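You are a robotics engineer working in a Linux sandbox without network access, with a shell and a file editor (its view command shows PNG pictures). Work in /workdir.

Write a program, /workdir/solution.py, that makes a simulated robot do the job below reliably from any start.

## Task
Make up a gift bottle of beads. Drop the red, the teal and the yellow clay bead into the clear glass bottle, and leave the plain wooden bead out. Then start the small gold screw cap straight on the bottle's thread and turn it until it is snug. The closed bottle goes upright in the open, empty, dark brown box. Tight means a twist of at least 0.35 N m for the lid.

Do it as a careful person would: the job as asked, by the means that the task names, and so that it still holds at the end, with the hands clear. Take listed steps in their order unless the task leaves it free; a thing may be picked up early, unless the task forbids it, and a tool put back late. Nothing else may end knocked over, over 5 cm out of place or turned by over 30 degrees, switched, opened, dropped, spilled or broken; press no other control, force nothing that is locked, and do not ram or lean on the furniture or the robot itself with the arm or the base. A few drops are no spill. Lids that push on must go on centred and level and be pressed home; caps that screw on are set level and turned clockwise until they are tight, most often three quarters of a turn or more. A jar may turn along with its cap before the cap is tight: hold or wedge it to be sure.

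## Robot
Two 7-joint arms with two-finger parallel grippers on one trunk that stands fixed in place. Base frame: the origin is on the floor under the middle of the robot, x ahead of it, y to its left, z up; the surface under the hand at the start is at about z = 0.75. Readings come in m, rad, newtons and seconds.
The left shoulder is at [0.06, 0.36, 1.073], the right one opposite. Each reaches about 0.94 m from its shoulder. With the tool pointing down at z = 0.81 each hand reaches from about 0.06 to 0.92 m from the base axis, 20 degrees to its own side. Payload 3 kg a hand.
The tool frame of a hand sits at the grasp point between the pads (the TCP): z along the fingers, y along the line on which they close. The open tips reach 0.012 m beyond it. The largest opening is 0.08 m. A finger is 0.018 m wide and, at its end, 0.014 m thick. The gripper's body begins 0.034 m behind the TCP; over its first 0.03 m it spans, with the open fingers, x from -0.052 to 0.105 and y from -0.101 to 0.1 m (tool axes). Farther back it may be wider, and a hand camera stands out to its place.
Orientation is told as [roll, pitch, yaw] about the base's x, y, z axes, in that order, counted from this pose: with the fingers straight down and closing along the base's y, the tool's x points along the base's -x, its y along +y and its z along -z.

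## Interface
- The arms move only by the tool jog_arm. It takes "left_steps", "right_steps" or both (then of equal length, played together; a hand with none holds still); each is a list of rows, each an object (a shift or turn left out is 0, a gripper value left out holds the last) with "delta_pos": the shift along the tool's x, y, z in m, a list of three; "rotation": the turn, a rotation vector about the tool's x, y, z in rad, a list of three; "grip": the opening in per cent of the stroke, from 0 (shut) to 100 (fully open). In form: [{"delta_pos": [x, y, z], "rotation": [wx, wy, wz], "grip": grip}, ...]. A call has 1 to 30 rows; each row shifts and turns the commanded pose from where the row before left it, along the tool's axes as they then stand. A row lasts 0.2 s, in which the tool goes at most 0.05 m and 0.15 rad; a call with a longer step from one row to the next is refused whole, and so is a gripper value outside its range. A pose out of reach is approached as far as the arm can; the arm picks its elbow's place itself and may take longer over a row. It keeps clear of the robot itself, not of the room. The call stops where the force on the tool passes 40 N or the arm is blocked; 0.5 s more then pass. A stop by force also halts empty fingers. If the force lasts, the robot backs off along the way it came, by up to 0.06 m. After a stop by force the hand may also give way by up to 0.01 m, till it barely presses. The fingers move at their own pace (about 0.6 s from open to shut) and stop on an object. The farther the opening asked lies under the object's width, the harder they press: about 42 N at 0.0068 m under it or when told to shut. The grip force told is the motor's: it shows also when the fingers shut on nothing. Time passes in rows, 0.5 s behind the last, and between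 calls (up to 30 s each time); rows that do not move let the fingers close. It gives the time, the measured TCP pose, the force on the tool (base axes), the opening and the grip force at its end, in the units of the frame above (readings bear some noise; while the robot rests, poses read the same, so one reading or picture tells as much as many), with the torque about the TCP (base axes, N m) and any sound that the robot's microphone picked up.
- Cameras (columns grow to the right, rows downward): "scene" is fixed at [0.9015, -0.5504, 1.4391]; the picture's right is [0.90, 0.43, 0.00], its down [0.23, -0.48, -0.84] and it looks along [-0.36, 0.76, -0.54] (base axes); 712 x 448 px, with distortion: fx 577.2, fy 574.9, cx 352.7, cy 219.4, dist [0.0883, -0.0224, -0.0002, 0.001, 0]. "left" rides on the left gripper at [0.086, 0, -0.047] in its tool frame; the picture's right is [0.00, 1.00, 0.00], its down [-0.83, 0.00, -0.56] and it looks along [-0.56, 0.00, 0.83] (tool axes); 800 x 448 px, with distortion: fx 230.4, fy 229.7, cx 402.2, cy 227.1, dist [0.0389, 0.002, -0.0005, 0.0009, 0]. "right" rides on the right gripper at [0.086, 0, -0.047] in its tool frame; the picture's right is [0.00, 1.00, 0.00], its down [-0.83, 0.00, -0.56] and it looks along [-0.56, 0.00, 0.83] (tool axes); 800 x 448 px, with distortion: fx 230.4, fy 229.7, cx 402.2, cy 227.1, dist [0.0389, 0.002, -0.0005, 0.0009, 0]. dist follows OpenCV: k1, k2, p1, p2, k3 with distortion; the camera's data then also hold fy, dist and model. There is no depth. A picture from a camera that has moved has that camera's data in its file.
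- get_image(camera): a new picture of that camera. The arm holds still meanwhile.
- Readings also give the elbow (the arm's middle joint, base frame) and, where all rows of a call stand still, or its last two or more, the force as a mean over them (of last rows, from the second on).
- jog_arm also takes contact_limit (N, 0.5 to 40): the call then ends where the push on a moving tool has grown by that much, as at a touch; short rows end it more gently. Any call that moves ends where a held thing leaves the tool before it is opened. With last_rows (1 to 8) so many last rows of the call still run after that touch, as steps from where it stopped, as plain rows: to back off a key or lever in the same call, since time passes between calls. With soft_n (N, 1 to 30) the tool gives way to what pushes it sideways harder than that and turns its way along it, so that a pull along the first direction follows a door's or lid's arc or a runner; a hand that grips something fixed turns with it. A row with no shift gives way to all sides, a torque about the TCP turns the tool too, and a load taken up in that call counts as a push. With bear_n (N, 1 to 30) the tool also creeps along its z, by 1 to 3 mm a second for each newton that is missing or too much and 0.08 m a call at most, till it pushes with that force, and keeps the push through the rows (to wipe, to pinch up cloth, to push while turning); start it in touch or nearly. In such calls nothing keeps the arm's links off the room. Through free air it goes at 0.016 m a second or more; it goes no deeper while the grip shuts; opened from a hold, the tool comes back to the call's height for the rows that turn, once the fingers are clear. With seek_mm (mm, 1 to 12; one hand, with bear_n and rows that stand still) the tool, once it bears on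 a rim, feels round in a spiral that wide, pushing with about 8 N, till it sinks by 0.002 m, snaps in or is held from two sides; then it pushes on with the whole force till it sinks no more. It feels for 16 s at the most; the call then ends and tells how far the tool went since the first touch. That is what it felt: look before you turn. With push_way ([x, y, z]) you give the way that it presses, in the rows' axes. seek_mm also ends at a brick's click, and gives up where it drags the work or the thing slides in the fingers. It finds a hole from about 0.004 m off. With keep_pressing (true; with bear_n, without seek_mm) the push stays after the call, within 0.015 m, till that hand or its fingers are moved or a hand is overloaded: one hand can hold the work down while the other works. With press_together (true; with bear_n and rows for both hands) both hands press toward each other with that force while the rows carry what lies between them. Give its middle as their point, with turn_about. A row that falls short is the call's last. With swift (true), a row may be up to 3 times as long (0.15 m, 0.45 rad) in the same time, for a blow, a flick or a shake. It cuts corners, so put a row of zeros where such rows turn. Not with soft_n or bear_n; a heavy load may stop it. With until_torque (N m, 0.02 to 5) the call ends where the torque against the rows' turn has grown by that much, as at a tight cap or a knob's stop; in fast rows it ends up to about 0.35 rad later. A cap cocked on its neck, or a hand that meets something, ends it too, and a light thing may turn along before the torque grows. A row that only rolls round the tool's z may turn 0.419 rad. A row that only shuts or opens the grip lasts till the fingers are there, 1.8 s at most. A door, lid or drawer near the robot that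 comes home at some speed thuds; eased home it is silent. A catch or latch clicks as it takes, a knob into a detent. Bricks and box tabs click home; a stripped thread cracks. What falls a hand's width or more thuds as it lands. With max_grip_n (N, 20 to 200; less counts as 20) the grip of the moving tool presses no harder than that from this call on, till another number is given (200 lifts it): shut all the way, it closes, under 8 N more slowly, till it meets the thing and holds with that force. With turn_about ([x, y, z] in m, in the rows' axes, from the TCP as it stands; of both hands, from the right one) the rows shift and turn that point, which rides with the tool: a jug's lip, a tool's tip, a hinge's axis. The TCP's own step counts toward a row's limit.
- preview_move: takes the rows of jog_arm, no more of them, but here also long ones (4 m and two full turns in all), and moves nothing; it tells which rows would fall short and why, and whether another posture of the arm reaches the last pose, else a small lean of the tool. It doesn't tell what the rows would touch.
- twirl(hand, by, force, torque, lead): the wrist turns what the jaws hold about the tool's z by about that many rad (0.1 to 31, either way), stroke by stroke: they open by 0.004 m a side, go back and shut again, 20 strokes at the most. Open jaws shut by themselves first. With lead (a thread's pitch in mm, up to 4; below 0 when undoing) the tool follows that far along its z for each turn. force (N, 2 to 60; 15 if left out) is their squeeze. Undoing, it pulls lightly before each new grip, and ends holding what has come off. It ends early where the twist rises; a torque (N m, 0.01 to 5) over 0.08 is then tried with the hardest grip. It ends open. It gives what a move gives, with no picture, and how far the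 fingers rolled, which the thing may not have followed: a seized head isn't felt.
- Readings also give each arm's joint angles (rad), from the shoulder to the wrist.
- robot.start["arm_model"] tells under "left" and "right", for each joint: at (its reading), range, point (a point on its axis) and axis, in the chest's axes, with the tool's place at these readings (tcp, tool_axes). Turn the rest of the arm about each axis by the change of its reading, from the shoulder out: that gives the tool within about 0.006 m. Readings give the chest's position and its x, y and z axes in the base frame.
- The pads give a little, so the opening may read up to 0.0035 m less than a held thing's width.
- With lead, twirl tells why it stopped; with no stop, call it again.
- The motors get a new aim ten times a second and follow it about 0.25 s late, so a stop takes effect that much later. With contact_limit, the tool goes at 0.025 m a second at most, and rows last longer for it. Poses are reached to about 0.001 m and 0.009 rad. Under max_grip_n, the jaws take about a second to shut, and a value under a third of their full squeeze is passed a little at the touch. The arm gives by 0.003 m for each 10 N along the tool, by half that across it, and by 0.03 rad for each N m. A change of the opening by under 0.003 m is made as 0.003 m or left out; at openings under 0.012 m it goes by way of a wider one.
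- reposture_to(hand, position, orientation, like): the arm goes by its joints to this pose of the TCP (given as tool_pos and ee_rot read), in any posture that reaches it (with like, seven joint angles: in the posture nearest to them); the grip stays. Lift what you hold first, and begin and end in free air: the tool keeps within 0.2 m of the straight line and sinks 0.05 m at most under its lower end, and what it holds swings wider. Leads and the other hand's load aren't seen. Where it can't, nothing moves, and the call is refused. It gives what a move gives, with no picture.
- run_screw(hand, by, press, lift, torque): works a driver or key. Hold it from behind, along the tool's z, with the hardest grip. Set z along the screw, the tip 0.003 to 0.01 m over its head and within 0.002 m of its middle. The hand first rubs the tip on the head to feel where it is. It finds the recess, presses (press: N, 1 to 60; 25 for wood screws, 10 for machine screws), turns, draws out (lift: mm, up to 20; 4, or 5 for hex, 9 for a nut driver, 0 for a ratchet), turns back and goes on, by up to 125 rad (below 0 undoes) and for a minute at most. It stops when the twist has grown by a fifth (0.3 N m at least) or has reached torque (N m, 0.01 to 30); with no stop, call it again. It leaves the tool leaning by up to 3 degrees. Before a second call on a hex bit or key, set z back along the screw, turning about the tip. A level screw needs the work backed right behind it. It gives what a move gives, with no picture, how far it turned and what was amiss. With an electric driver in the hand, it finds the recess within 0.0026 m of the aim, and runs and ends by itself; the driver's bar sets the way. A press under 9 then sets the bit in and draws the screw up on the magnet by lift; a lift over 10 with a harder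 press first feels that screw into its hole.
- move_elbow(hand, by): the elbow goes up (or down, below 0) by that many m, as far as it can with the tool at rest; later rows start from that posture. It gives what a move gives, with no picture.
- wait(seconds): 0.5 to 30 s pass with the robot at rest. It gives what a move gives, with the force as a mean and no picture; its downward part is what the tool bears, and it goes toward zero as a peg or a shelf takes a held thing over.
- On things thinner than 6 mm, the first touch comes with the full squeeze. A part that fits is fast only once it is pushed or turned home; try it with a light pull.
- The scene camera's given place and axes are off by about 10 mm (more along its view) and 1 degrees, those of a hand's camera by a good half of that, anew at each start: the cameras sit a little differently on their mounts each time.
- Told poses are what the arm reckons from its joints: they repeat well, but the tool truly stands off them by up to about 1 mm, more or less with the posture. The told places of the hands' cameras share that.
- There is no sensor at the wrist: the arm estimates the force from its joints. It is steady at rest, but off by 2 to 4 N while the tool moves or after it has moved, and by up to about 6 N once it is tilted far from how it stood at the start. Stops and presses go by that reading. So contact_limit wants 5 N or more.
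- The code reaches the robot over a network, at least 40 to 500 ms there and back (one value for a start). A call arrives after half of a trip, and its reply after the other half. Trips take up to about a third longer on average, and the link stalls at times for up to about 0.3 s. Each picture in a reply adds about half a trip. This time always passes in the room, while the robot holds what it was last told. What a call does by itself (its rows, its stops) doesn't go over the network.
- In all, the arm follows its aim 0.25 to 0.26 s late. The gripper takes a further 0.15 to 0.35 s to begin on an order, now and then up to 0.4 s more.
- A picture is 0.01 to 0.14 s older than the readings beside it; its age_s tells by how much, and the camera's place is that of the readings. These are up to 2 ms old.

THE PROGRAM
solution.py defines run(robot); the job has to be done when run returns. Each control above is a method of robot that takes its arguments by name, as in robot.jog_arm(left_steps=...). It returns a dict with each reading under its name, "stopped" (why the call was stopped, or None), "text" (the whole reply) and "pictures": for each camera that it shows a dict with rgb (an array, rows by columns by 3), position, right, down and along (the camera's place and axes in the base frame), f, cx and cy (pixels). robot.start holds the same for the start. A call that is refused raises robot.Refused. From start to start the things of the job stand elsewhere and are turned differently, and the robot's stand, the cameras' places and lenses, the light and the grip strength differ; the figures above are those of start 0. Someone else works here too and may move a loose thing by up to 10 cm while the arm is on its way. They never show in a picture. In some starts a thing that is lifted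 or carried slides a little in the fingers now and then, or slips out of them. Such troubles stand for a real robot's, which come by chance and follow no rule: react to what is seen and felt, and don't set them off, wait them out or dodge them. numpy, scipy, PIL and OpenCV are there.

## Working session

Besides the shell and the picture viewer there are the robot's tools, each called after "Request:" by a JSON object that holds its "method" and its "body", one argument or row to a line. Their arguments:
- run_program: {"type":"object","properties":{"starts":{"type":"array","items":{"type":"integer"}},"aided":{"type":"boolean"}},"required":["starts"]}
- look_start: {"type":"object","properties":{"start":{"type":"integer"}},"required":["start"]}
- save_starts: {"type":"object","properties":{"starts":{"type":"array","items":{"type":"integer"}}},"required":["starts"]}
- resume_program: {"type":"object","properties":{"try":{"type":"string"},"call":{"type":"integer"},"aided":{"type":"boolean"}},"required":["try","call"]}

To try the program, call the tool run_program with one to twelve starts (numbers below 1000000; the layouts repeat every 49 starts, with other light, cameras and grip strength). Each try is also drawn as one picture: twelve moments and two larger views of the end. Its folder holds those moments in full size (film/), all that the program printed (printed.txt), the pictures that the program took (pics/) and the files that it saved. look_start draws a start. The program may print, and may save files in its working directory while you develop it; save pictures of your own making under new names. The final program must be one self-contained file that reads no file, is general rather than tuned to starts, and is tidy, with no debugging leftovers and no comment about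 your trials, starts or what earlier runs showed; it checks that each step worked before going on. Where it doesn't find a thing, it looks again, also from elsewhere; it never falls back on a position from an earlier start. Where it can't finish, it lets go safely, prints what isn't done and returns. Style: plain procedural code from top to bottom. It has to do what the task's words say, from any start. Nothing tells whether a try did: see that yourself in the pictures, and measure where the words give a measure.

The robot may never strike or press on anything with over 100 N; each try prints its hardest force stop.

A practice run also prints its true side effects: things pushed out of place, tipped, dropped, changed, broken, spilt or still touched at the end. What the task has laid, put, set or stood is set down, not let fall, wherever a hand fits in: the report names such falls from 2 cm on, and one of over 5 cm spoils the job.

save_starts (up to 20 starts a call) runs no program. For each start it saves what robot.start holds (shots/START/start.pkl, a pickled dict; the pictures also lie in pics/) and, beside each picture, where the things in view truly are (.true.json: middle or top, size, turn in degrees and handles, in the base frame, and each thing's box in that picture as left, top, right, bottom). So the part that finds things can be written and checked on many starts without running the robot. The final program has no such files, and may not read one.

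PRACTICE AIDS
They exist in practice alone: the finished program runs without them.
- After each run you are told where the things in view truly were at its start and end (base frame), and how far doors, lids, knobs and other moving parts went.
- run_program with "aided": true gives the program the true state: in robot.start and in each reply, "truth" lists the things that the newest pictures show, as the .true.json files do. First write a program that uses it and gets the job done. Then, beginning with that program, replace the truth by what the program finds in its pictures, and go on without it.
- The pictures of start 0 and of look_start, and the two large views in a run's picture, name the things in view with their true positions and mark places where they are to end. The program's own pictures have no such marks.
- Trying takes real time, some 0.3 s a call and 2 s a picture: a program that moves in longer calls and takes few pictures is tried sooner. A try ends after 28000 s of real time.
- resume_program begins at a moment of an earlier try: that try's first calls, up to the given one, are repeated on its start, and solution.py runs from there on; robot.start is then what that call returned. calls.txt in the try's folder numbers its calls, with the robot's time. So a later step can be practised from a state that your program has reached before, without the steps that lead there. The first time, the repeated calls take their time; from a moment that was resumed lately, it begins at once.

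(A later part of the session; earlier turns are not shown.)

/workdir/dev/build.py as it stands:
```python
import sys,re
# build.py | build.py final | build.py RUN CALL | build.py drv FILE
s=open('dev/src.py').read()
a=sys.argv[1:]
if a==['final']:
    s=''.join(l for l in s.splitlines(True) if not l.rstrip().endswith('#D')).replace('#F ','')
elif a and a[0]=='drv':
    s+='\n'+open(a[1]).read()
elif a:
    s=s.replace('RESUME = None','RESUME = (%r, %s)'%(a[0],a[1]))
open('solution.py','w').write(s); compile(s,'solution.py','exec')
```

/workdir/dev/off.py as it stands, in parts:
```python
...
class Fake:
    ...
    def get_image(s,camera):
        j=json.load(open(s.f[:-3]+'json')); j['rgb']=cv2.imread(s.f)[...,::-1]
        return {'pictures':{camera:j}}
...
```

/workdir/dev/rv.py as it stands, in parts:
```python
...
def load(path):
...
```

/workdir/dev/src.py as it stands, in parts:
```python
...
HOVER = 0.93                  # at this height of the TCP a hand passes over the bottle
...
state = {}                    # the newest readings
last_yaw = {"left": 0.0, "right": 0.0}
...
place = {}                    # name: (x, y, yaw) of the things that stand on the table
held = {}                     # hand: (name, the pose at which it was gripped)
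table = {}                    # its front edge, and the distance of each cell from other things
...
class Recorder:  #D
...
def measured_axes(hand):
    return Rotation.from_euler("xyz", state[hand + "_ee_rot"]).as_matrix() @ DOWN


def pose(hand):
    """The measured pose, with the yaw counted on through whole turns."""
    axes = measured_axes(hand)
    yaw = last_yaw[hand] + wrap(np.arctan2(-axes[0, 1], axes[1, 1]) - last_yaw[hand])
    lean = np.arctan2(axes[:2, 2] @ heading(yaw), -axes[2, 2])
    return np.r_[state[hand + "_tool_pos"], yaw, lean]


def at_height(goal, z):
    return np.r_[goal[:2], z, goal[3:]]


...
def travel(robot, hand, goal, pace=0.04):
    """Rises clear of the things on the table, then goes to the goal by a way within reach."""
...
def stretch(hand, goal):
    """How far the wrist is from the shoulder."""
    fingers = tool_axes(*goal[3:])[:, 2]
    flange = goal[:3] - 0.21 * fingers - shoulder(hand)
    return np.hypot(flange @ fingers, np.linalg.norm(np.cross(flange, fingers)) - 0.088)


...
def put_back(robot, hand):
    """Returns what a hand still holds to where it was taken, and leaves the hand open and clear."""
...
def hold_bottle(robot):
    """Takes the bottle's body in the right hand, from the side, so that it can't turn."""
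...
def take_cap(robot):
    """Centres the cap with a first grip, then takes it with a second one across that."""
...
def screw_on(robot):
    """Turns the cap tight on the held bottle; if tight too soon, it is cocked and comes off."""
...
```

View /workdir/runs/076_start731/film.png

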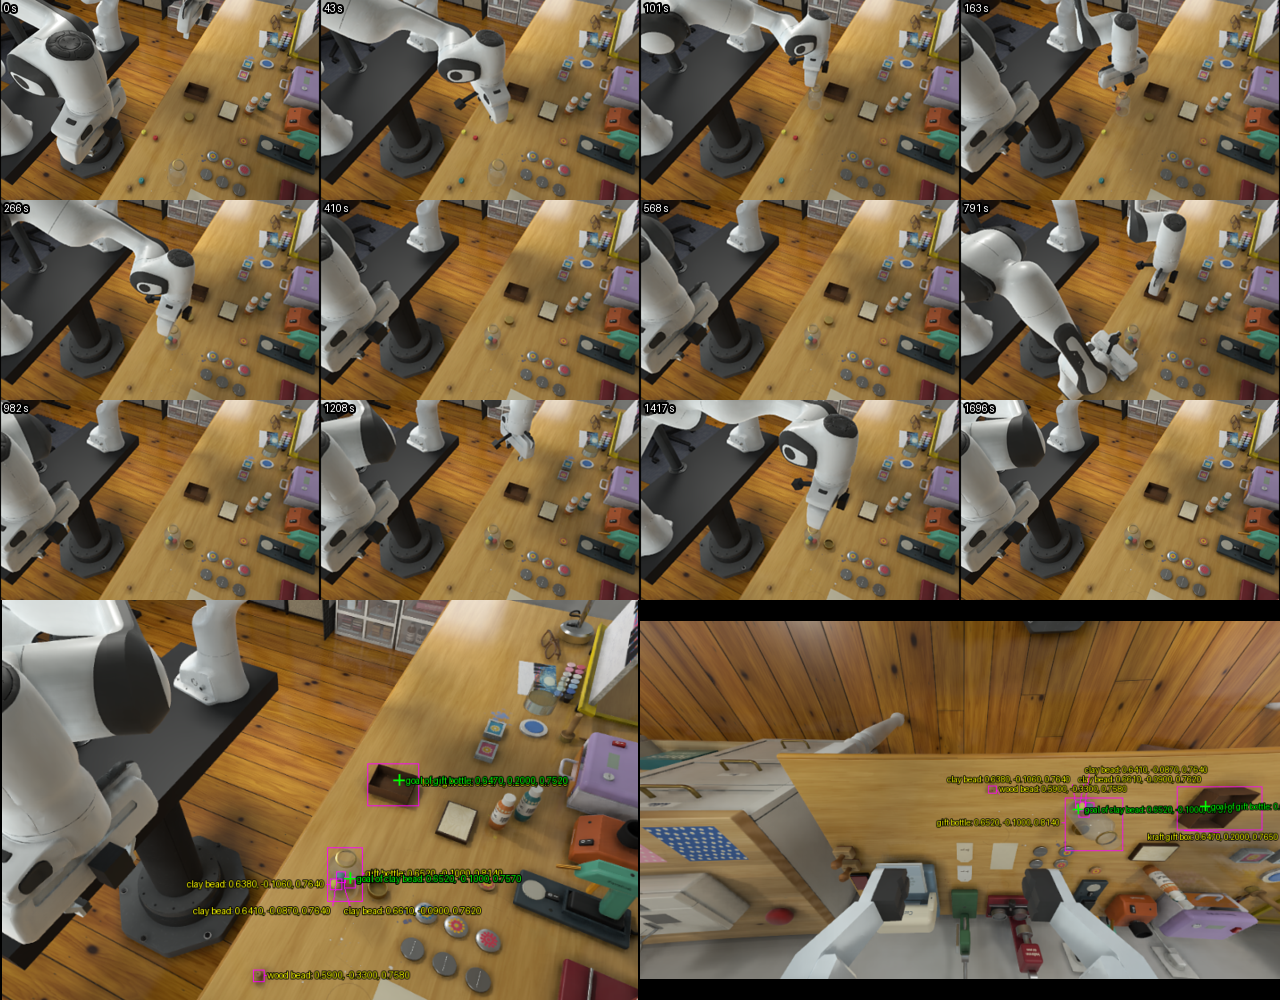

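```bash
cd /workdir; cat dev/t13.py; python dev/t13.py runs/076_start731 runs/076_start730 | cut -c1-4200
```

```text
# sequence of pictures of a final run: time, hand, camera place
import sys,glob,json,os
for run in sys.argv[1:]:
    T={int(l.split()[0]):float(l.split()[1]) for l in open(run+'/calls.txt') if l[0].isdigit()}
    kinds=[l.split()[3] for l in open(run+'/calls.txt') if l[0].isdigit()]
    out=[]
    G=[int(l.split()[0]) for l in open(run+'/calls.txt') if l[0].isdigit() and 'get_image' in l]
    for n,f in zip(G,sorted(glob.glob(run+'/pics/*.json'))[3:]):
        pass; j=json.load(open(f)); p=j['position']
        out.append('%ds#%d/%s(%.2f,%.2f,%.2f)'%(T.get(n,-1),n,os.path.basename(f)[:5],*p))
    print(run[5:],len(out),'pics','twirl' if 'twirl' in kinds else '')
    if len(sys.argv)<=3: print(' '.join(out[10:]))
076_start731 152 pics 
76s#44/054_r(0.64,-0.24,0.98) 104s#59/073_r(0.48,0.09,0.98) 115s#65/081_l(0.50,0.13,0.98) 128s#72/089_r(0.58,-0.20,0.98) 144s#77/097_r(0.46,0.03,0.98) 148s#80/100_r(0.46,0.03,0.94) 153s#84/105_r(0.46,0.04,0.98) 166s#91/113_l(0.48,0.08,0.98) 191s#105/129_l(0.58,-0.05,0.98) 204s#112/137_r(0.53,-0.30,0.98) 221s#119/145_r(0.57,-0.10,0.98) 226s#123/150_r(0.57,-0.10,0.94) 232s#128/155_r(0.57,-0.10,0.98) 235s#131/158_r(0.45,-0.15,0.98) 255s#140/169_r(0.57,-0.10,0.98) 259s#143/172_r(0.57,-0.10,0.94) 263s#147/176_r(0.57,-0.10,0.98) 267s#150/180_r(0.57,-0.13,0.98) 282s#158/189_l(0.73,0.11,0.98) 335s#181/215_r(0.57,-0.14,0.98) 350s#189/224_l(0.73,0.10,0.98) 401s#210/247_r(0.57,-0.14,0.98) 416s#217/255_l(0.73,0.10,0.98) 430s#224/262_r(0.57,-0.14,0.98) 441s#229/268_l(0.75,0.08,0.98) 495s#254/295_r(0.63,-0.17,0.95) 510s#264/306_l(0.58,-0.02,0.98) 564s#291/334_r(0.58,-0.14,0.98) 576s#297/341_l(0.75,0.08,0.98) 624s#317/362_r(0.62,-0.17,0.95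) 639s#327/373_l(0.58,-0.02,0.98) 684s#348/395_l(0.64,0.11,0.98) 712s#362/410_l(0.63,0.14,0.98) 727s#370/418_r(0.58,-0.14,0.98) 739s#377/425_l(0.65,0.15,0.98) 787s#398/447_r(0.62,-0.17,0.95) 803s#408/458_l(0.58,-0.02,0.98) 849s#434/485_r(0.58,-0.13,0.98) 859s#440/491_l(0.65,0.15,0.98) 861s#442/493_l(0.65,0.15,1.06) 864s#444/495_l(0.63,0.23,1.06) 870s#448/499_l(0.66,0.09,1.06) 877s#453/504_l(0.47,0.32,1.11) 882s#457/509_l(0.55,0.15,1.03) 889s#461/513_l(0.57,0.17,1.03) 893s#464/516_l(0.51,-0.00,1.11) 896s#467/519_l(0.61,0.14,1.11) 908s#474/526_r(0.47,-0.32,1.11) 911s#476/528_r(0.55,-0.15,1.03) 915s#478/530_r(0.57,-0.17,1.03) 920s#482/534_r(0.51,-0.00,1.11) 922s#484/536_r(0.61,-0.14,1.11) 960s#496/549_l(0.47,0.32,1.11) 964s#499/552_l(0.55,0.15,1.03) 971s#503/556_l(0.57,0.17,1.03) 974s#505/558_l(0.51,-0.00,1.11) 978s#509/562_l(0.61,0.14,1.11) 991s#517/571_r(0.47,-0.32,1.11) 994s#519/573_r(0.55,-0.15,1.03) 1000s#523/577_r(0.57,-0.17,1.03) 1006s#527/581_r(0.51,-0.00,1.11) 1010s#531/585_r(0.61,-0.14,1.11) 1044s#540/595_l(0.47,0.32,1.11) 1049s#544/599_l(0.55,0.15,1.03) 1054s#547/602_l(0.57,0.17,1.03) 1058s#550/605_l(0.51,0.00,1.11) 1062s#553/608_l(0.61,0.14,1.11) 1073s#561/616_r(0.47,-0.32,1.11) 1076s#563/618_r(0.55,-0.15,1.03) 1081s#566/621_r(0.57,-0.17,1.03) 1086s#570/625_r(0.51,-0.00,1.11) 1091s#574/630_r(0.61,-0.14,1.11) 1124s#584/640_l(0.47,0.32,1.11) 1129s#588/644_l(0.55,0.15,1.03) 1133s#590/646_l(0.57,0.17,1.03) 1138s#594/650_l(0.51,0.00,1.11) 1143s#598/654_l(0.61,0.14,1.11) 1154s#606/663_r(0.47,-0.32,1.11) 1157s#608/665_r(0.55,-0.15,1.03) 1163s#612/669_r(0.57,-0.17,1.03) 1167s#615/672_r(0.51,-0.00,1.11) 1169s#617/674_r(0.61,-0.14,1.11) 1205s#627/684_l(0.47,0.32,1.11) 1209s#630/688_l(0.55,0.15,1.03) 1214s#633/691_l(0.57,0.17,1.03) 1217s#635/693_l(0.51,-0.00,1.11) 1222s#639/697_l(0.61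,0.14,1.11) 1232s#646/704_r(0.48,-0.32,1.11) 1236s#649/707_r(0.55,-0.15,1.03) 1241s#652/710_r(0.57,-0.17,1.03) 1246s#656/714_r(0.51,-0.00,1.11) 1251s#660/718_r(0.61,-0.14,1.11) 1289s#672/731_l(0.47,0.32,1.11) 1293s#675/734_l(0.55,0.15,1.03) 1300s#679/738_l(0.57,0.17,1.03) 1305s#683/742_l(0.51,-0.00,1.11) 1307s#685/744_l(0.61,0.14,1.11) 1316s#691/750_r(0.47,-0.32,1.11) 1321s#695/754_r(0.55,-0.15,1.03) 1325s#697/756_r(0.57,-0.17,1.03) 1330s#701/760_r(0.51,0.00,1.11) 1335s#705/764_r(0.61,-0.14,1.11) 1371s#717/777_l(0.47,0.32,1.11) 1376s#721/781_l(0.55,0.15,1.03) 1380s#723/783_l(0.57,0.17,1.03) 1384s#726/786_l(0.51,0.00,1.11) 1389s#730/790_l(0.61,0.14,1.11) 1399s#737/797_r(0.47,-0.32,1.11) 1404s#741/801_r(0.55,-0.15,1.03) 1410s#745/805_r(0.57,-0.17,1.03) 1413s#747/807_r(0.51,-0.00,1.11) 1420s#751/812_r(0.61,-0.14,1.11) 1451s#759/820_l(0.47,0.32,1.11) 1456s#763/824_l(0.55,0.15,1.03) 1461s#766/827_l(0.57,0.17,1.03) 1466s#770/831_l(0.51,0.00,1.11) 1470s#773/834_l(0.61,0.14,1.11) 1479s#779/840_r(0.47,-0.32,1.11) 1483s#782/843_r(0.55,-0.15,1.03) 1489s#786/847_r(0.57,-0.17,1.03) 1492s#788/850_r(0.51,0.00,1.11) 1496s#791/853_r(0.61,-0.14,1.11) 1531s#800/862_l(0.47,0.32,1.11) 1534s#802/864_l(0.55,0.15,1.03) 1540s#806/868_l(0.57,0.17,1.03) 1546s#810/872_l(0.51,0.00,1.11) 1549s#813/875_l(0.61,0.14,1.11) 1557s#818/880_r(0.47,-0.32,1.11) 1561s#821/883_r(0.55,-0.15,1.03) 1566s#824/886_r(0.57,-0.17,1.03) 1570s#827/889_r(0.51,-0.00,1.11) 1574s#
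076_start730 51 pics 
74s#44/054_l(0.47,0.16,0.98) 96s#56/069_l(0.59,-0.05,0.98) 103s#61/075_l(0.67,0.13,0.98) 121s#70/087_l(0.58,-0.08,0.98) 127s#75/093_l(0.58,-0.08,0.94) 130s#78/096_l(0.58,-0.08,0.98) 142s#84/103_r(0.52,-0.38,0.98) 159s#92/113_r(0.58,-0.09,0.98) 163s#95/117_r(0.58,-0.09,0.94) 169s#101/123_r(0.58,-0.09,0.98) 174s#105/128_r(0.59,-0.42,0.98) 192s#113/137_r(0.58,-0.09,0.98) 196s#116/141_r(0.58,-0.09,0.94) 201s#121/146_r(0.58,-0.09,0.98) 204s#124/150_r(0.59,-0.12,0.98) 214s#130/156_l(0.59,0.13,0.98) 267s#154/184_r(0.59,-0.12,0.98) 278s#161/191_l(0.60,0.14,0.98) 282s#165/196_l(0.60,0.14,1.06) 284s#168/199_l(0.52,0.17,1.06) 288s#172/203_l(0.65,0.12,1.06) 295s#177/208_l(0.47,0.32,1.11) 299s#181/213_l(0.54,0.15,1.03) 304s#184/216_l(0.57,0.17,1.03) 308s#188/220_l(0.51,-0.00,1.11) 311s#191/223_l(0.61,0.14,1.11) 320s#197/230_r(0.47,-0.32,1.11) 323s#200/233_r(0.55,-0.15,1.03) 328s#203/236_r(0.57,-0.17,1.03) 332s#207/241_r(0.51,-0.00,1.11) 336s#211/245_r(0.61,-0.14,1.11) 355s#218/253_l(0.52,0.32,1.11) 359s#222/257_l(0.60,0.15,1.03) 363s#224/259_l(0.62,0.17,1.03) 367s#228/263_l(0.56,-0.00,1.11) 372s#232/268_l(0.66,0.14,1.11) 380s#238/274_r(0.52,-0.32,1.11) 383s#241/277_r(0.60,-0.15,1.03) 389s#245/282_r(0.62,-0.17,1.03) 392s#248/285_r(0.56,-0.00,1.11) 395s#250/287_r(0.66,-0.14,1.11)
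```

```bash
cd /workdir; grep -l "LOST" runs/*/notes.txt | while read f; do grep -H "LOST" $f | cut -c1-120; done | head -70; ls runs/*/notes.txt | wc -l
```

```text
runs/019_start5/notes.txt:  214 LOST cap [0.5932, 0.1031, 0.931, 0.021, 0.005]
runs/025_start5/notes.txt: 302 #197 LOST closed bottle [0.5838, 0.3339, 0.9136, 1.033, 0.006]
runs/029_start5/notes.txt: 326 #73 LOST cap [0.5748, 0.0435, 0.9526, -0.028, -0.408]
runs/030_start9/notes.txt: 226 #144 LOST cap [0.5708, 0.0379, 0.93, -0.0, 0.0]
runs/030_start9/notes.txt: 464 #302 LOST cap [0.6681, -0.026, 0.9296, 1.009, -0.0]
runs/030_start9/notes.txt: 715 #461 LOST cap [0.6672, -0.0247, 0.9304, -0.567, -0.007]
runs/032_start16/notes.txt: 350 #212 LOST closed bottle [0.6256, 0.0189, 0.9144, 0.997, -0.007]
runs/033_start27/notes.txt: 341 #203 LOST closed bottle [0.6516, -0.0653, 0.9169, -1.313, 0.002]
runs/035_start24/notes.txt: 368 #187 LOST closed bottle [0.6099, -0.1446, 0.8836, 1.0293, 0.698]
runs/036_start107/notes.txt: 208 #130 LOST cap [0.6716, 0.0508, 0.8783, 1.101, 0.0]
runs/036_start107/notes.txt: 379 #225 LOST closed bottle [0.5763, -0.1635, 0.9127, -1.527, -0.003]
runs/036_start107/notes.txt: 401 #241 LOST closed bottle [0.5765, -0.1628, 0.9179, -1.522, -0.005]
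runs/036_start107/notes.txt: 423 #258 LOST closed bottle [0.5777, -0.1626, 0.9122, -1.522, -0.005]
runs/036_start63/notes.txt: 261 #161 LOST cap [0.7235, 0.0549, 0.929, 0.003, -0.0]
runs/036_start63/notes.txt: 366 #233 LOST upturned cap [0.6936, 0.1886, 1.0155, 0.335, 0.0]
runs/036_start65/notes.txt: 309 #198 LOST closed bottle [0.6393, -0.1139, 0.9181, 0.996, 0.002]
runs/037_start149/notes.txt: 230 #154 LOST cap [0.7192, -0.0017, 0.9303, -0.403, -0.002]
runs/060_start501/notes.txt:  88 #56 LOST cap [0.653, 0.0955, 0.9295, 2.0406, -0.674]
runs/061_start501/notes.txt:  80 #47 LOST cap [0.6661, 0.0869, 0.9305, 0.2697, 0.14]
runs/061_start501/notes.txt: 168 #104 LOST upturned cap [0.6291, 0.0909, 0.8572, -0.344, -0.001]
runs/061_start501/notes.txt: 474 #302 LOST cap on edge [0.6687, 0.0703, 0.9305, 0.234, -0.002]
runs/068_start911/notes.txt:  67 #41 LOST bottle [0.6404, -0.1956, 0.9168, 0.145, 0.003]
runs/074_start707/notes.txt:  78 #49 LOST bottle [0.7448, -0.0503, 0.9194, 0.4421, 0.604]
runs/074_start707/notes.txt: 286 #163 LOST cap [0.7179, 0.1009, 0.8581, -0.084, 0.005]
runs/074_start712/notes.txt:  70 #50 LOST bottle [0.8739, 0.0241, 0.919, 0.4424, 0.646]
runs/075_start707/notes.txt:  47 #31 LOST bottle [0.744, -0.0513, 0.9154, 0.438, -0.002]
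runs/075_start707/notes.txt: 114 #75 LOST bottle [0.7458, -0.0513, 0.9114, 0.441, 0.45]
97
```

```bash
cd /workdir; python - <<'E'
from PIL import Image, ImageDraw
import glob,json
fs=[f'runs/076_start731/pics/{n}_left.png' for n in (306,373,458)]
for r in ('076_start724','076_start726','076_start728'):
    for j in sorted(glob.glob(f'runs/{r}/pics/*_left.json'))[::-1][5:6]: fs.append(j[:-4]+'png')
W=Image.new('RGB',(1500,1120))
for i,f in enumerate(fs):
    m=Image.open(f).crop((275,168,525,448)).resize((500,560),Image.LANCZOS); ImageDraw.Draw(m).text((5,5),f[5:]); W.paste(m,((i%3)*500,(i//3)*560))
W.save('/tmp/a.png')
E
sed -n '254,292p' runs/076_start731/calls.txt | tr '\n' ';' | sed 's/jog_arm//g'
```

```text
254 495.1 s get_image;255 498.5 s ;256 500.6 s ;257 503.0 s ;258 505.0 s ;259 506.1 s ;260 507.1 s ;261 508.2 s ;262 509.3 s ;263 510.4 s ;264 510.8 s get_image;265 512.1 s ;266 513.2 s ;267 514.3 s ;268 515.4 s ;269 517.9 s ;270 518.9 s ;271 520.0 s ;272 527.9 s ;273 529.4 s ;274 530.9 s ;275 532.0 s ;276 533.1 s ;277 536.2 s ;278 538.0 s ;279 540.3 s ;280 542.6 s ;281 544.3 s ;282 546.0 s ;283 548.3 s ;284 552.8 s ;285 555.9 s ;286 557.0 s ;287 558.6 s ;288 561.7 s ;289 562.8 s ;290 563.9 s ;291 564.3 s get_image;292 567.6 s ;
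```

View /tmp/a.png

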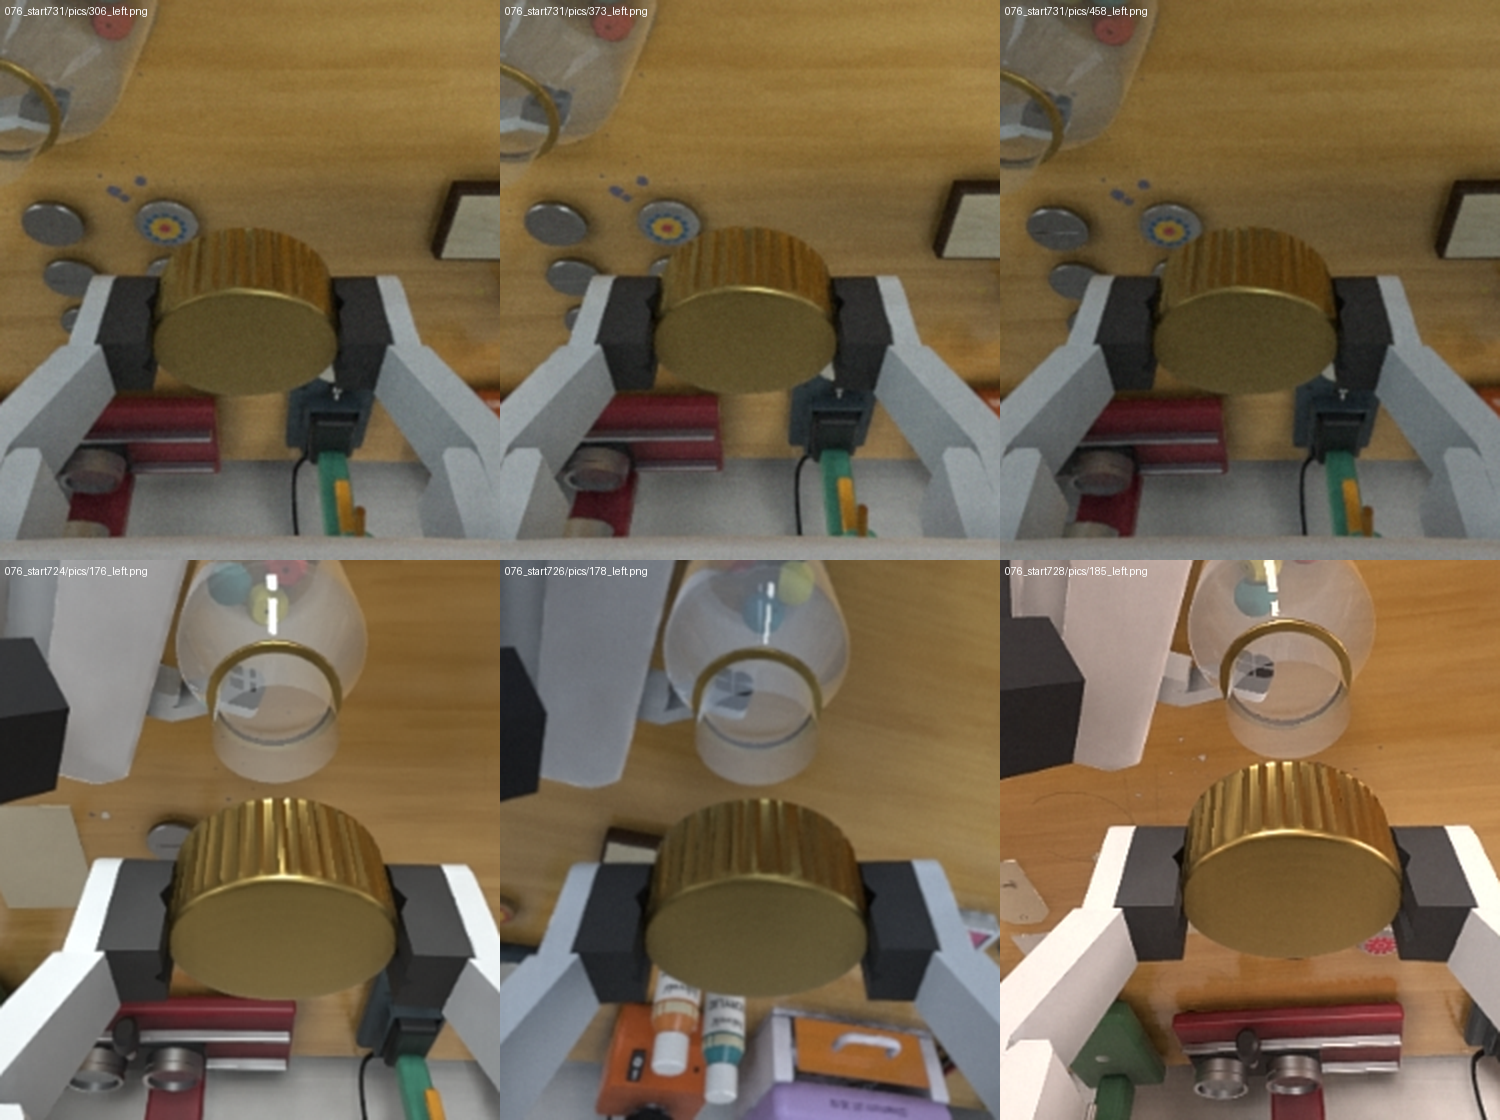

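```bash
cd /workdir; sed -n '130,156p' runs/076_start730/calls.txt | tr '\n' ';' | sed 's/jog_arm//g'; echo; sed -n '158,182p' runs/076_start731/calls.txt | tr '\n' ';' | sed 's/jog_arm//g'; echo; cat > dev/d12.py <<'E'
_jog = jog
def jog(robot, hand, rows, **o):
    r = _jog(robot, hand, rows, **o)
    print(state["call"], state["time_s"], hand, len(rows), pose(hand).round(3), state[hand + "_finger_gap"], state[hand + "_joint angles"], o, (state["stopped"] or "")[:150], [l for l in state["text"].split("\n") if "sound" in l or "heard" in l])
    return r
def show(robot):
    r = robot.get_image(camera="scene")
    print("   TRUE", [(t["name"], np.round(t["centre"], 4).tolist(), t["tilt"]) for t in r["truth"] if t["name"] in ("gift bottle", "lid", "kraft gift box")])
    return {t["name"]: np.array(t["centre"]) for t in r["truth"]}
def run(robot):
    warnings.filterwarnings("ignore", "All-NaN slice")
    robot = Recorder(robot); state.update(robot.start); state["call"] = 0
    T = show(robot)
    table["room"] = np.ones((300, 700)); table["edge"] = EDGE
    place["bottle"] = np.r_[BOTTLE, 0]; place["cap"] = np.r_[CAP, 0]; place["box"] = np.r_[T["kraft gift box"][:2], 0]
    print(robot.start["text"])
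    take_cap(robot)
    taken = held["left"][1]
    travel(robot, "left", at_height(taken, HOVER), pace=0.03)
    x, y = place["bottle"][:2]
    aside = np.array([max(x, table["edge"] + 0.17), y + 0.2, HOVER, 0, 0])
    travel(robot, "left", aside, pace=0.03)
    show(robot)
    closed = "left" in held and hold_bottle(robot) and screw_on(robot)
    show(robot)
    put_back(robot, "left")
    show(robot)
EDGE, BOTTLE, CAP = 0.5, (0.669, -0.085), (0.67, 0.1)
E
python dev/build.py drv dev/d12.py
```

```text
130 214.7 s get_image;131 222.3 s ;132 224.6 s ;133 226.1 s ;134 228.7 s ;135 231.8 s ;136 232.9 s ;137 240.3 s ;138 242.6 s ;139 244.6 s ;140 246.3 s ;141 247.2 s ;142 249.6 s ;143 252.2 s ;144 253.1 s ;145 254.1 s ;146 255.0 s ;147 256.0 s ;148 259.0 s ;149 259.9 s ;150 260.9 s ;151 264.7 s ;152 266.4 s ;153 267.4 s ;154 267.6 s get_image;155 270.8 s ;156 271.7 s ;
158 282.9 s get_image;159 284.2 s ;160 291.8 s ;161 293.7 s ;162 295.4 s ;163 298.1 s ;164 301.4 s ;165 302.5 s ;166 303.6 s ;167 311.2 s ;168 313.1 s ;169 314.9 s ;170 316.4 s ;171 318.7 s ;172 319.8 s ;173 321.6 s ;174 322.7 s ;175 325.9 s ;176 326.9 s ;177 328.1 s ;178 331.8 s ;179 333.6 s ;180 334.7 s ;181 335.1 s get_image;182 339.0 s ;
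```

Request:
{"method": "resume_program", "body": {
  "try": "076_start730",
  "call": 124,
  "aided": true
}}

```text
start 730: the program crashed; ended at 205 s after 1 calls; force stops 0; side effects: none; picture: runs/078_start730/film.png
truly, at the start (base frame, m): clay bead middle [0.702, 0.044, 0.758], turned -56.0 degrees; gift bottle middle [0.554, 0.125, 0.814], turned -84.0 degrees; clay bead middle [0.602, -0.378, 0.758], turned 106.0 degrees; clay bead middle [0.673, -0.425, 0.758], turned -126.0 degrees; kraft gift box inside top [0.725, 0.452, 0.752], turned 64.0 degrees; lid middle [0.67, 0.1, 0.758], turned 0.0 degrees; wood bead middle [0.59, -0.28, 0.758], turned 0.0 degrees; wooden plaque middle [0.815, 0.215, 0.756], turned -90.0 degrees
truly, at the end (base frame, m): clay bead middle [0.671, -0.068, 0.762], turned -13.0 degrees; gift bottle middle [0.669, -0.085, 0.814], turned -79.0 degrees; clay bead middle [0.683, -0.098, 0.762], turned -16.0 degrees; clay bead middle [0.664, -0.103, 0.764], turned 87.0 degrees; kraft gift box inside top [0.725, 0.452, 0.752], turned 64.0 degrees; badge back middle [0.82, -0.11, 0.753], turned -90.0 degrees; badge front middle [0.82, -0.03, 0.754], turned -90.0 degrees; lid middle [0.67, 0.1, 0.758], turned 0.0 degrees; wood bead middle [0.59, -0.28, 0.758], turned 0.0 degrees; badge back middle [0.88, -0.11, 0.753], turned -90.0 degrees; badge front middle [0.88, -0.03, 0.754], turned -90.0 degrees; plain card middle [0.85, -0.22, 0.75], turned -90.0 degrees; badge back middle [0.94, -0.11, 0.753], turned -90.0 degrees; badge front middle [0.94, -0.03, 0.754], turned -90.0 degrees; wooden rosette middle [0.91, 0.09, 0.754], turned -90.0 degrees; gift tag middle [0.83, -0.345, 0.751], turned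 -90.0 degrees
truly, parts that move: glue gun trigger slides from 0 (shut) to 14 (open) mm: -0 at the start, -0 to -0 on the way, -0 at the end; roller embosser folder turns from 0 (shut) to 110 (open) degrees: -0 at the start, -0 to -0 on the way, -0 at the end; roller embosser plate slides from 0 (shut) to 250 (open) mm: 0 at the start, 0 to 0 on the way, 0 at the end; roller embosser roller turns from 0 (shut) to 360 (open) degrees: -0 at the start, -0 to -0 on the way, -0 at the end
   TRUE [('gift bottle', [0.669, -0.085, 0.814], 0), ('lid', [0.67, 0.1, 0.758], 0)]
Traceback (most recent call last):
  File "solution.py", line 1353, in run
    T = show(robot)
  File "solution.py", line 1349, in show
    return {t["name"]: np.array(t["centre"]) for t in r["truth"]}
                                ~^^^^^^^^^^
KeyError: 'centre'
```

```bash
cd /workdir; sed -i 's/    return {t\["name"\].*$//; s/; place\["box"\] = .*$//; s/    print(robot.start\["text"\])//' dev/d12.py; python dev/build.py drv dev/d12.py
```

```text
(no output)
```

Request:
{"method": "resume_program", "body": {
  "try": "076_start730",
  "call": 124,
  "aided": true
}}

```text
start 730: the program crashed; ended at 218 s after 9 calls; force stops 0; side effects: none; picture: runs/079_start730/film.png
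truly, at the start (base frame, m): clay bead middle [0.702, 0.044, 0.758], turned -56.0 degrees; gift bottle middle [0.554, 0.125, 0.814], turned -84.0 degrees; clay bead middle [0.602, -0.378, 0.758], turned 106.0 degrees; clay bead middle [0.673, -0.425, 0.758], turned -126.0 degrees; kraft gift box inside top [0.725, 0.452, 0.752], turned 64.0 degrees; lid middle [0.67, 0.1, 0.758], turned 0.0 degrees; wood bead middle [0.59, -0.28, 0.758], turned 0.0 degrees; wooden plaque middle [0.815, 0.215, 0.756], turned -90.0 degrees
truly, at the end (base frame, m): clay bead middle [0.671, -0.068, 0.762], turned -13.0 degrees; gift bottle middle [0.669, -0.085, 0.814], turned -79.0 degrees; clay bead middle [0.683, -0.098, 0.762], turned -16.0 degrees; clay bead middle [0.664, -0.103, 0.764], turned 87.0 degrees; kraft gift box inside top [0.725, 0.452, 0.752], turned 64.0 degrees; lid middle [0.67, 0.1, 0.758], turned 0.0 degrees; wooden plaque middle [0.815, 0.215, 0.756], turned -90.0 degrees; badge front middle [0.82, -0.03, 0.754], turned -90.0 degrees; wooden rosette middle [0.91, 0.09, 0.754], turned -90.0 degrees; separated paint bottle middle [0.895, 0.25, 0.8], turned -90.0 degrees; badge front middle [0.88, -0.03, 0.754], turned -90.0 degrees; badge back middle [0.82, -0.11, 0.753], turned -90.0 degrees; badge back middle [0.88, -0.11, 0.753], turned -90.0 degrees; badge front middle [0.94, -0.03, 0.754], turned -90.0 degrees; separated paint bottle middle [0.94, 0.3, 0.8], turned -90.0 degrees; badge back middle [0.94, -0.11, 0.753], turned -90.0 degrees
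   TRUE [('gift bottle', [0.669, -0.085, 0.814], 0), ('lid', [0.67, 0.1, 0.758], 0)]
2 208.0 right 11 [ 0.45  -0.399  1.1   -0.003  0.002] 0.066 [-0.049, -0.506, -0.047, 2.501, -0.021, 1.145, -0.079] {}  []
3 209.0 right 1 [ 0.45  -0.4    1.1   -0.003  0.   ] 0.066 [-0.051, -0.503, -0.047, 2.496, -0.024, 1.147, -0.077] {}  []
4 209.9 right 1 [ 0.45  -0.4    1.1    0.002 -0.004] 0.066 [-0.049, -0.501, -0.045, 2.494, -0.028, 1.152, -0.08] {}  []
5 211.5 left 2 [ 0.449  0.4    1.1   -0.003  0.   ] 0.0598 [0.087, -0.513, -0.171, 2.498, -0.089, 1.152, -0.028] {}  []
6 215.3 left 11 [ 0.671  0.103  0.929 -0.402 -0.004] 0.0598 [0.344, 0.501, 0.063, 1.744, -0.04, 0.902, 0.023] {}  []
7 217.0 left 1 [ 0.669  0.099  0.929 -0.402 -0.004] 0.0598 [0.349, 0.501, 0.063, 1.742, -0.04, 0.904, 0.028] {}  []
8 217.9 left 1 [ 0.67   0.1    0.93  -0.401  0.004] 0.0598 [0.346, 0.496, 0.065, 1.749, -0.037, 0.895, 0.023] {}  []
Traceback (most recent call last):
  File "solution.py", line 1358, in run
    taken = held["left"][1]
            ~~~~^^^^^^^^
KeyError: 'left'
```

```bash
cd /workdir; sed -n '229,256p' runs/076_start731/calls.txt | tr '\n' ';' | sed 's/jog_arm//g'; echo; python - <<'E'
s=open('dev/d12.py').read()
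s=s[:s.index('def run')]+'''def run(robot):
    warnings.filterwarnings("ignore", "All-NaN slice")
    robot = Recorder(robot); state.update(robot.start); state["call"] = 0
    print(robot.start["text"]); last_yaw["right"] = -1.8
    print(pose("left"), pose("right"))
    xy = np.array([0.652, -0.10])
    above = np.r_[xy, HOVER, pose("right")[3] + 1.9, 0]
    print(above, stretch("left", above))
    rows = [{"delta_pos": (measured_axes("left").T @ (above[:3] - pose("left")[:3])).tolist(), "rotation": [0, 0, float(pose("left")[3] - above[3])]}]
    print(robot.preview_move(left_steps=rows)["text"])
    travel(robot, "left", above, pace=0.03)
    print(state["text"])
'''
open('dev/d13.py','w').write(s)
E
python dev/build.py drv dev/d13.py
```

```text
229 441.1 s get_image;230 442.4 s ;231 443.5 s ;232 444.6 s ;233 452.2 s ;234 454.6 s ;235 456.4 s ;236 459.1 s ;237 462.6 s ;238 463.7 s ;239 471.3 s ;240 473.2 s ;241 475.3 s ;242 476.4 s ;243 478.9 s ;244 479.9 s ;245 481.0 s ;246 482.7 s ;247 484.2 s ;248 488.9 s ;249 489.9 s ;250 491.0 s ;251 492.5 s ;252 493.6 s ;253 494.7 s ;254 495.1 s get_image;255 498.5 s ;256 500.6 s ;
```

Request:
{"method": "resume_program", "body": {
  "try": "076_start731",
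  "call": 257,
  "aided": true
}}

```text
start 731: the program ran to its end; ended at 508 s after 4 calls; force stops 0; side effects: gift bottle is still touched; gift bottle/cap is still touched; picture: runs/080_start731/film.png
truly, at the start (base frame, m): clay bead middle [0.583, -0.109, 0.758], turned 126.0 degrees; gift bottle middle [0.725, -0.22, 0.814], turned -83.0 degrees; clay bead middle [0.617, -0.289, 0.758], turned 135.0 degrees; clay bead middle [0.527, -0.106, 0.758], turned -168.0 degrees; kraft gift box inside top [0.647, 0.2, 0.752], turned 3.0 degrees; wood bead middle [0.59, -0.33, 0.758], turned 0.0 degrees; lid middle [0.67, 0.05, 0.758], turned 0.0 degrees; kraft gift box middle [0.647, 0.2, 0.765], turned 3.0 degrees; gift tag middle [0.83, -0.395, 0.751], turned -90.0 degrees
truly, at the end (base frame, m): clay bead middle [0.662, -0.088, 0.762], turned -168.0 degrees; gift bottle middle [0.652, -0.099, 0.814], turned -86.0 degrees; clay bead middle [0.641, -0.086, 0.764], turned -7.0 degrees; clay bead middle [0.638, -0.105, 0.764], turned 17.0 degrees; kraft gift box inside top [0.647, 0.2, 0.752], turned 3.0 degrees; lid middle [0.662, -0.022, 0.923], turned 54.0 degrees; badge front middle [0.82, -0.08, 0.754], turned -90.0 degrees; badge back middle [0.82, -0.16, 0.753], turned -90.0 degrees; badge front middle [0.88, -0.08, 0.754], turned -90.0 degrees; wood bead middle [0.59, -0.33, 0.758], turned 0.0 degrees; badge back middle [0.88, -0.16, 0.753], turned -90.0 degrees; plain card middle [0.85, -0.27, 0.75], turned -90.0 degrees; kraft gift box middle [0.647, 0.2, 0.765], turned 3.0 degrees; badge front middle [0.94, -0.08, 0.754], turned -90.0 degrees; wooden plaque middle [0.815, 0.165, 0.756], turned -90.0 degrees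; badge back middle [0.94, -0.16, 0.753], turned -90.0 degrees
truly, parts that move: glue gun trigger slides from 0 (shut) to 14 (open) mm: -0 at the start, -0 to -0 on the way, -0 at the end
time_s: 503.0
left_tool_pos: [0.6784, 0.0998, 0.9305]
left_ee_rot: [0.0, 0.002, 0.0]
left_ft_force: [1.9, -0.4, 0.9]
left_mean force: [1.84, -0.44, 0.9]
left_ft_torque: [0.09, 0.28, 0.12]
left_finger_gap: 0.0386
left_grasp_force: 27.9
left_joint angles: [2.639, -0.976, -1.946, 1.644, -0.96, 1.22, 0.913]
left_elbow: [0.3409, 0.4268, 1.225]
right_tool_pos: [0.6508, -0.103, 0.8037]
right_ee_rot: [-0.075, 1.536, -2.006]
right_ft_force: [1.2, 2.3, -0.9]
right_mean force: [1.22, 2.23, -0.92]
right_ft_torque: [0.38, -0.08, 0.19]
right_finger_gap: 0.065
right_grasp_force: 28.1
right_joint angles: [0.312, 0.836, -0.168, 1.969, 2.126, 1.459, 0.36]
right_elbow: [0.339, -0.284, 1.224]
right joints allow a turn about the tool's z of: [1.745, -4.363]
chest position: [0.0, 0.0, 1.0728]
chest axes: [[1.0, 0.0, 0.0], [0.0, 1.0, 0.0], [0.0, 0.0, 1.0]]
[ 0.6784  0.0998  0.9305  0.     -0.002 ] [ 0.6508     -0.103       0.8037     -1.93104523 -1.53609786]
[ 0.652      -0.1         0.93       -0.03104523  0.        ] 0.6650926005078778
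left hand would fall short: row 1 (row 1: joint 1 at its end (1 is at the shoulder); short by 0.081 m and 0.0 rad; another posture of the arm reaches the last pose)
2 505.4 left 7 [ 0.661 -0.022  0.929 -0.019  0.002] 0.0386 [2.857, -1.417, -1.588, 1.408, -1.415, 1.574, 1.103] {}  []
3 506.4 left 3 [ 0.661 -0.022  0.93  -0.021  0.002] 0.0386 [2.857, -1.398, -1.606, 1.408, -1.395, 1.56, 1.101] {}  []
4 507.5 left 3 [ 0.661 -0.022  0.93  -0.011  0.002] 0.0386 [2.857, -1.398, -1.606, 1.408, -1.395, 1.56, 1.11] {}  []
time_s: 507.5
left_tool_pos: [0.661, -0.0222, 0.9297]
left_ee_rot: [-0.005, -0.002, -0.011]
left_ft_force: [1.3, -0.8, 0.6]
left_ft_torque: [0.26, 0.15, 0.02]
left_finger_gap: 0.0386
left_grasp_force: 28.5
left_joint angles: [2.857, -1.398, -1.606, 1.408, -1.395, 1.56, 1.11]
left_elbow: [0.382, 0.368, 1.1239]
left hand out of reach, approached as far as the arm can: row 1 (row 1: joint 1 at its end (1 is at the shoulder); short by 0.026 m and 0.0 rad)
right_tool_pos: [0.6506, -0.1021, 0.8037]
right_ee_rot: [-0.078, 1.536, -2.009]
right_ft_force: [0.3, 1.8, 0.0]
right_ft_torque: [0.34, -0.12, 0.03]
right_finger_gap: 0.065
right_grasp_force: 27.4
right_joint angles: [0.314, 0.836, -0.166, 1.969, 2.126, 1.457, 0.36]
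right_elbow: [0.339, -0.2839, 1.2248]
left joints allow a turn about the tool's z of: [4.712, -0.873]
chest position: [0.0, 0.0, 1.0728]
chest axes: [[1.0, 0.0, 0.0], [0.0, 1.0, 0.0], [0.0, 0.0, 1.0]]
```

```bash
cd /workdir; python - <<'E'
import pickle,glob,numpy as np
for f in sorted(glob.glob('runs/*/replies.pkl')):
    try: R=pickle.load(open(f,'rb'))
    except Exception as e: continue
    out=[]
    for h in ('left','right'):
        Q=np.array([r[h+'_joint angles'] for k,r in R if h+'_joint angles' in r]); P=np.array([r[h+'_tool_pos'] for k,r in R if h+'_joint angles' in r])
        i=np.abs(Q[:,0]).argmax()
        out.append('%s %5.2f %5.2f %5.2f @%s'%(h[0],*Q[i,:3],P[i].round(2).tolist()))
        m=abs(Q[i,0])
        out.append('!!' if m>1.2 else '')
    if '!!' in out: print(f[5:-12],len(R),*out)
    else: print(f[5:8],end=' ')
    if f=='runs/074_start707/replies.pkl': M=R[0][1].get('arm_model')
print(M)
E
```

```text
025 025 030 030 030 030 030 030 030 030_start9 630 l  1.18  0.80 -0.55 @[0.58, -0.16, 0.93]  r -2.21  0.82  2.29 @[0.45, -0.4, 1.1] !!
032_start13 199 l  1.25  0.52 -0.60 @[0.55, -0.06, 0.93] !! r  0.38  0.33  0.17 @[0.55, -0.06, 0.89] 
032 032 032 032 032 032 032 032 033 033 033 033 033 033 033 033 033 034_start29 263 l  1.44  0.65 -0.89 @[0.56, -0.04, 0.93] !! r  0.32  0.33  0.30 @[0.6, 0.0, 1.06] 
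035_start24 330 l  1.29  1.16 -0.80 @[0.61, -0.14, 0.92] !! r -0.86 -0.64  0.66 @[0.45, -0.4, 1.1] 
036 036 036 036 036 036 036 036 036 036 036 036 037 037 037 037 037 037_start167 211 l  1.36  0.39 -0.93 @[0.57, 0.11, 0.93] !! r  0.60  0.64  0.17 @[0.57, 0.11, 0.89] 
040 055 055 055_start216 243 l  1.23  0.32 -0.78 @[0.56, 0.11, 0.93] !! r  0.60  0.63  0.18 @[0.56, 0.11, 0.89] 
055 055 055 055 055 060 060 060 060 061 061 062 068_start608 242 l  1.35  0.38 -0.92 @[0.56, 0.11, 0.93] !! r  0.61  0.58  0.17 @[0.56, 0.11, 0.93] 
068_start902 222 l  1.27  0.33 -0.82 @[0.56, 0.11, 0.93] !! r  0.58  0.64  0.20 @[0.56, 0.11, 0.89] 
068_start906 220 l  1.25  0.94 -0.68 @[0.6, -0.15, 0.92] !! r  0.34  0.33  0.28 @[0.6, -0.0, 1.06] 
068 068 068 068 072 073 073 073 074 074 {'left': {'at': [0.05166, -0.07173, -0.0185, 1.89508, -0.00227, 1.31755, 0.03316], 'range': [[-2.86234, 2.86234], [-1.72788, 1.72788], [-2.86234, 2.86234], [0.10472, 3.03687], [-2.86234, 2.86234], [-0.57596, 3.12414], [-3.64774, 2.07694]], 'point': [[0.06, 0.36, 0.0], [0.06, 0.36, 0.0], [0.0374, 0.3612, 0.3152], [0.1196, 0.3584, 0.3211], [0.5118, 0.3453, 0.305], [0.5118, 0.3453, 0.305], [0.5999, 0.3424, 0.1981]], 'axis': [[0.0, 0.0, -1.0], [0.0517, 0.9987, 0.0], [0.0716, -0.0037, -0.9974], [0.0333, 0.9994, -0.0013], [-0.9677, 0.0326, 0.25], [0.0339, 0.9994, 0.0008], [-0.0007, -0.0008, 1.0]], 'slides': [False, False, False, False, False, False, False], 'tcp': [0.5999, 0.3425, 0.0981], 'tool_axes': [[-1.0, 0.0007, -0.0007], [0.0007, 1.0, 0.0008], [0.0007, 0.0008, -1.0]]}, 'right': {'at': [0.19652, 0.04922, 0.09634, 1.6907, -0.00419, 1.40132, 0.29234], 'range': [[-2.86234, 2.86234], [-1.72788, 1.72788], [-2.86234, 2.86234], [0.10472, 3.03687], [-2.86234, 2.86234], [-0.57596, 3.12414], [-3.64774, 2.07694]], 'point': [[0.06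, -0.36, 0.0], [0.06, -0.36, 0.0], [0.0752, -0.357, 0.3156], [0.1541, -0.3332, 0.3116], [0.5299, -0.22, 0.3284], [0.5299, -0.22, 0.3284], [0.6141, -0.1945, 0.2215]], 'axis': [[0.0, 0.0, 1.0], [-0.1952, 0.9808, 0.0], [0.0482, 0.0096, 0.9988], [-0.2885, 0.9575, 0.0047], [0.9436, 0.2852, -0.168], [-0.2892, 0.9573, 0.0005], [0.0005, 0.0007, -1.0]], 'slides': [False, False, False, False, False, False, False], 'tcp': [0.6142, -0.1944, 0.1215], 'tool_axes': [[-1.0, -0.0011, -0.0005], [-0.0011, 1.0, 0.0007], [0.0005, 0.0007, -1.0]]}}
```

```bash
cd /workdir; python - <<'E'
import pickle,glob,numpy as np
for f in ['runs/030_start9/replies.pkl']+sorted(glob.glob('runs/0[567]*/replies.pkl')):
    try: R=pickle.load(open(f,'rb'))
    except Exception as e: continue
    out=[]
    for h,s in (('left',1),('right',-1)):
        Q=np.array([r[h+'_joint angles'] for k,r in R if h+'_joint angles' in r]); P=np.array([r[h+'_tool_pos'] for k,r in R if h+'_joint angles' in r])
        at=np.linalg.norm(P-[0.45,0.4*s,1.1],axis=1)<0.003
        ends=np.flatnonzero(at[:-1]&~at[1:])
        out.append(h[0]+' '+' '.join('%.1f'%Q[i,0] for i in ends))
    print(f[5:-12],*out)
E
grep -rn "reposture" dev/*.py | head -3
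```

```text
030_start9 l -0.1 0.1 0.3 0.2 0.1 0.1 0.2 0.2 0.3 0.5 r 0.1 0.0 0.0 -0.0 -0.1 -0.4 -0.5 -0.5 -0.6 -0.5 -0.7 -2.2
055_start197 l -0.1 0.0 r 0.0 -0.0 0.4
055_start202 l -0.0 r -0.1 -0.1
055_start216 l -0.1 0.1 r -0.0 -0.0 -0.1
055_start221 l 0.0 0.1 r -0.0 -0.1 -0.0 -0.1
055_start226 l -0.0 -0.1 r 0.0 -0.0 0.0
055_start239 l -0.0 0.0 r 0.0 -0.0 0.0
055_start240 l -0.1 0.1 r -0.0 -0.1 -0.0
055_start241 l -0.0 0.0 r -0.0 0.1 0.1
060_start500 l 0.0 0.5 0.5 -0.1 -0.1 r 0.0 -0.0 -0.2 -0.3 -0.3 -0.3
060_start501 l -0.0 -0.2 r -0.0 -0.1
060_start502 l -0.0 0.2 0.1 0.1 0.0 0.1 r -0.0 -0.1 -0.2 -0.2 -0.2 -0.3 -0.3
060_start503 l -0.0 0.4 0.4 0.3 0.6 0.5 r -0.0 -0.1 -0.1 -0.1 -0.1 -0.2 -0.1
061_start501 l -0.0 -0.1 -0.1 -0.2 -0.3 -0.3 -0.5 -0.2 -0.1 r -0.0 -0.1 -0.1 -0.1 -0.1 -0.2 -0.2 -0.3 -0.3
061_start503 l -0.0 0.3 0.3 0.3 0.4 r -0.0 -0.1 -0.1 -0.2 -0.2 -0.3
062_start433 l 0.5 0.4 0.4 0.3 0.3 0.5 r 0.2 0.1 0.1 -0.0 -0.1 -0.2
068_start608 l 0.0 0.1 r -0.0 -0.0 -0.0
068_start902 l -0.0 0.1 r -0.0 -0.0 -0.1
068_start906 l 0.3 0.7 r -0.0 -0.1 -0.2
068_start907 l 0.0 0.1 r 0.0 -0.0 -0.0 -0.1
068_start911 l -0.0 r -0.0 -0.1
068_start939 l 0.0 0.1 r 0.0 -0.1 -0.1
068_start965 l -0.1 0.0 r 0.0 0.1 0.1
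072_start712 l 0.0 0.4 0.4 r 0.0 0.0 0.2 0.2
073_start706 l -0.0 -0.1 0.1 r -0.0 -0.0 -0.2 -0.2
073_start709 l 0.1 r -0.1 -0.2
073_start718 l 0.0 0.5 r -0.0 -0.2 -0.2 -0.3
074_start707 l -0.1 -0.1 0.0 0.3 0.3 0.5 r 0.0 -0.1 -0.1 -0.1 -0.1 -0.1
074_start712 l 0.0 0.2 0.5 r 0.0 -0.1 -0.2
```

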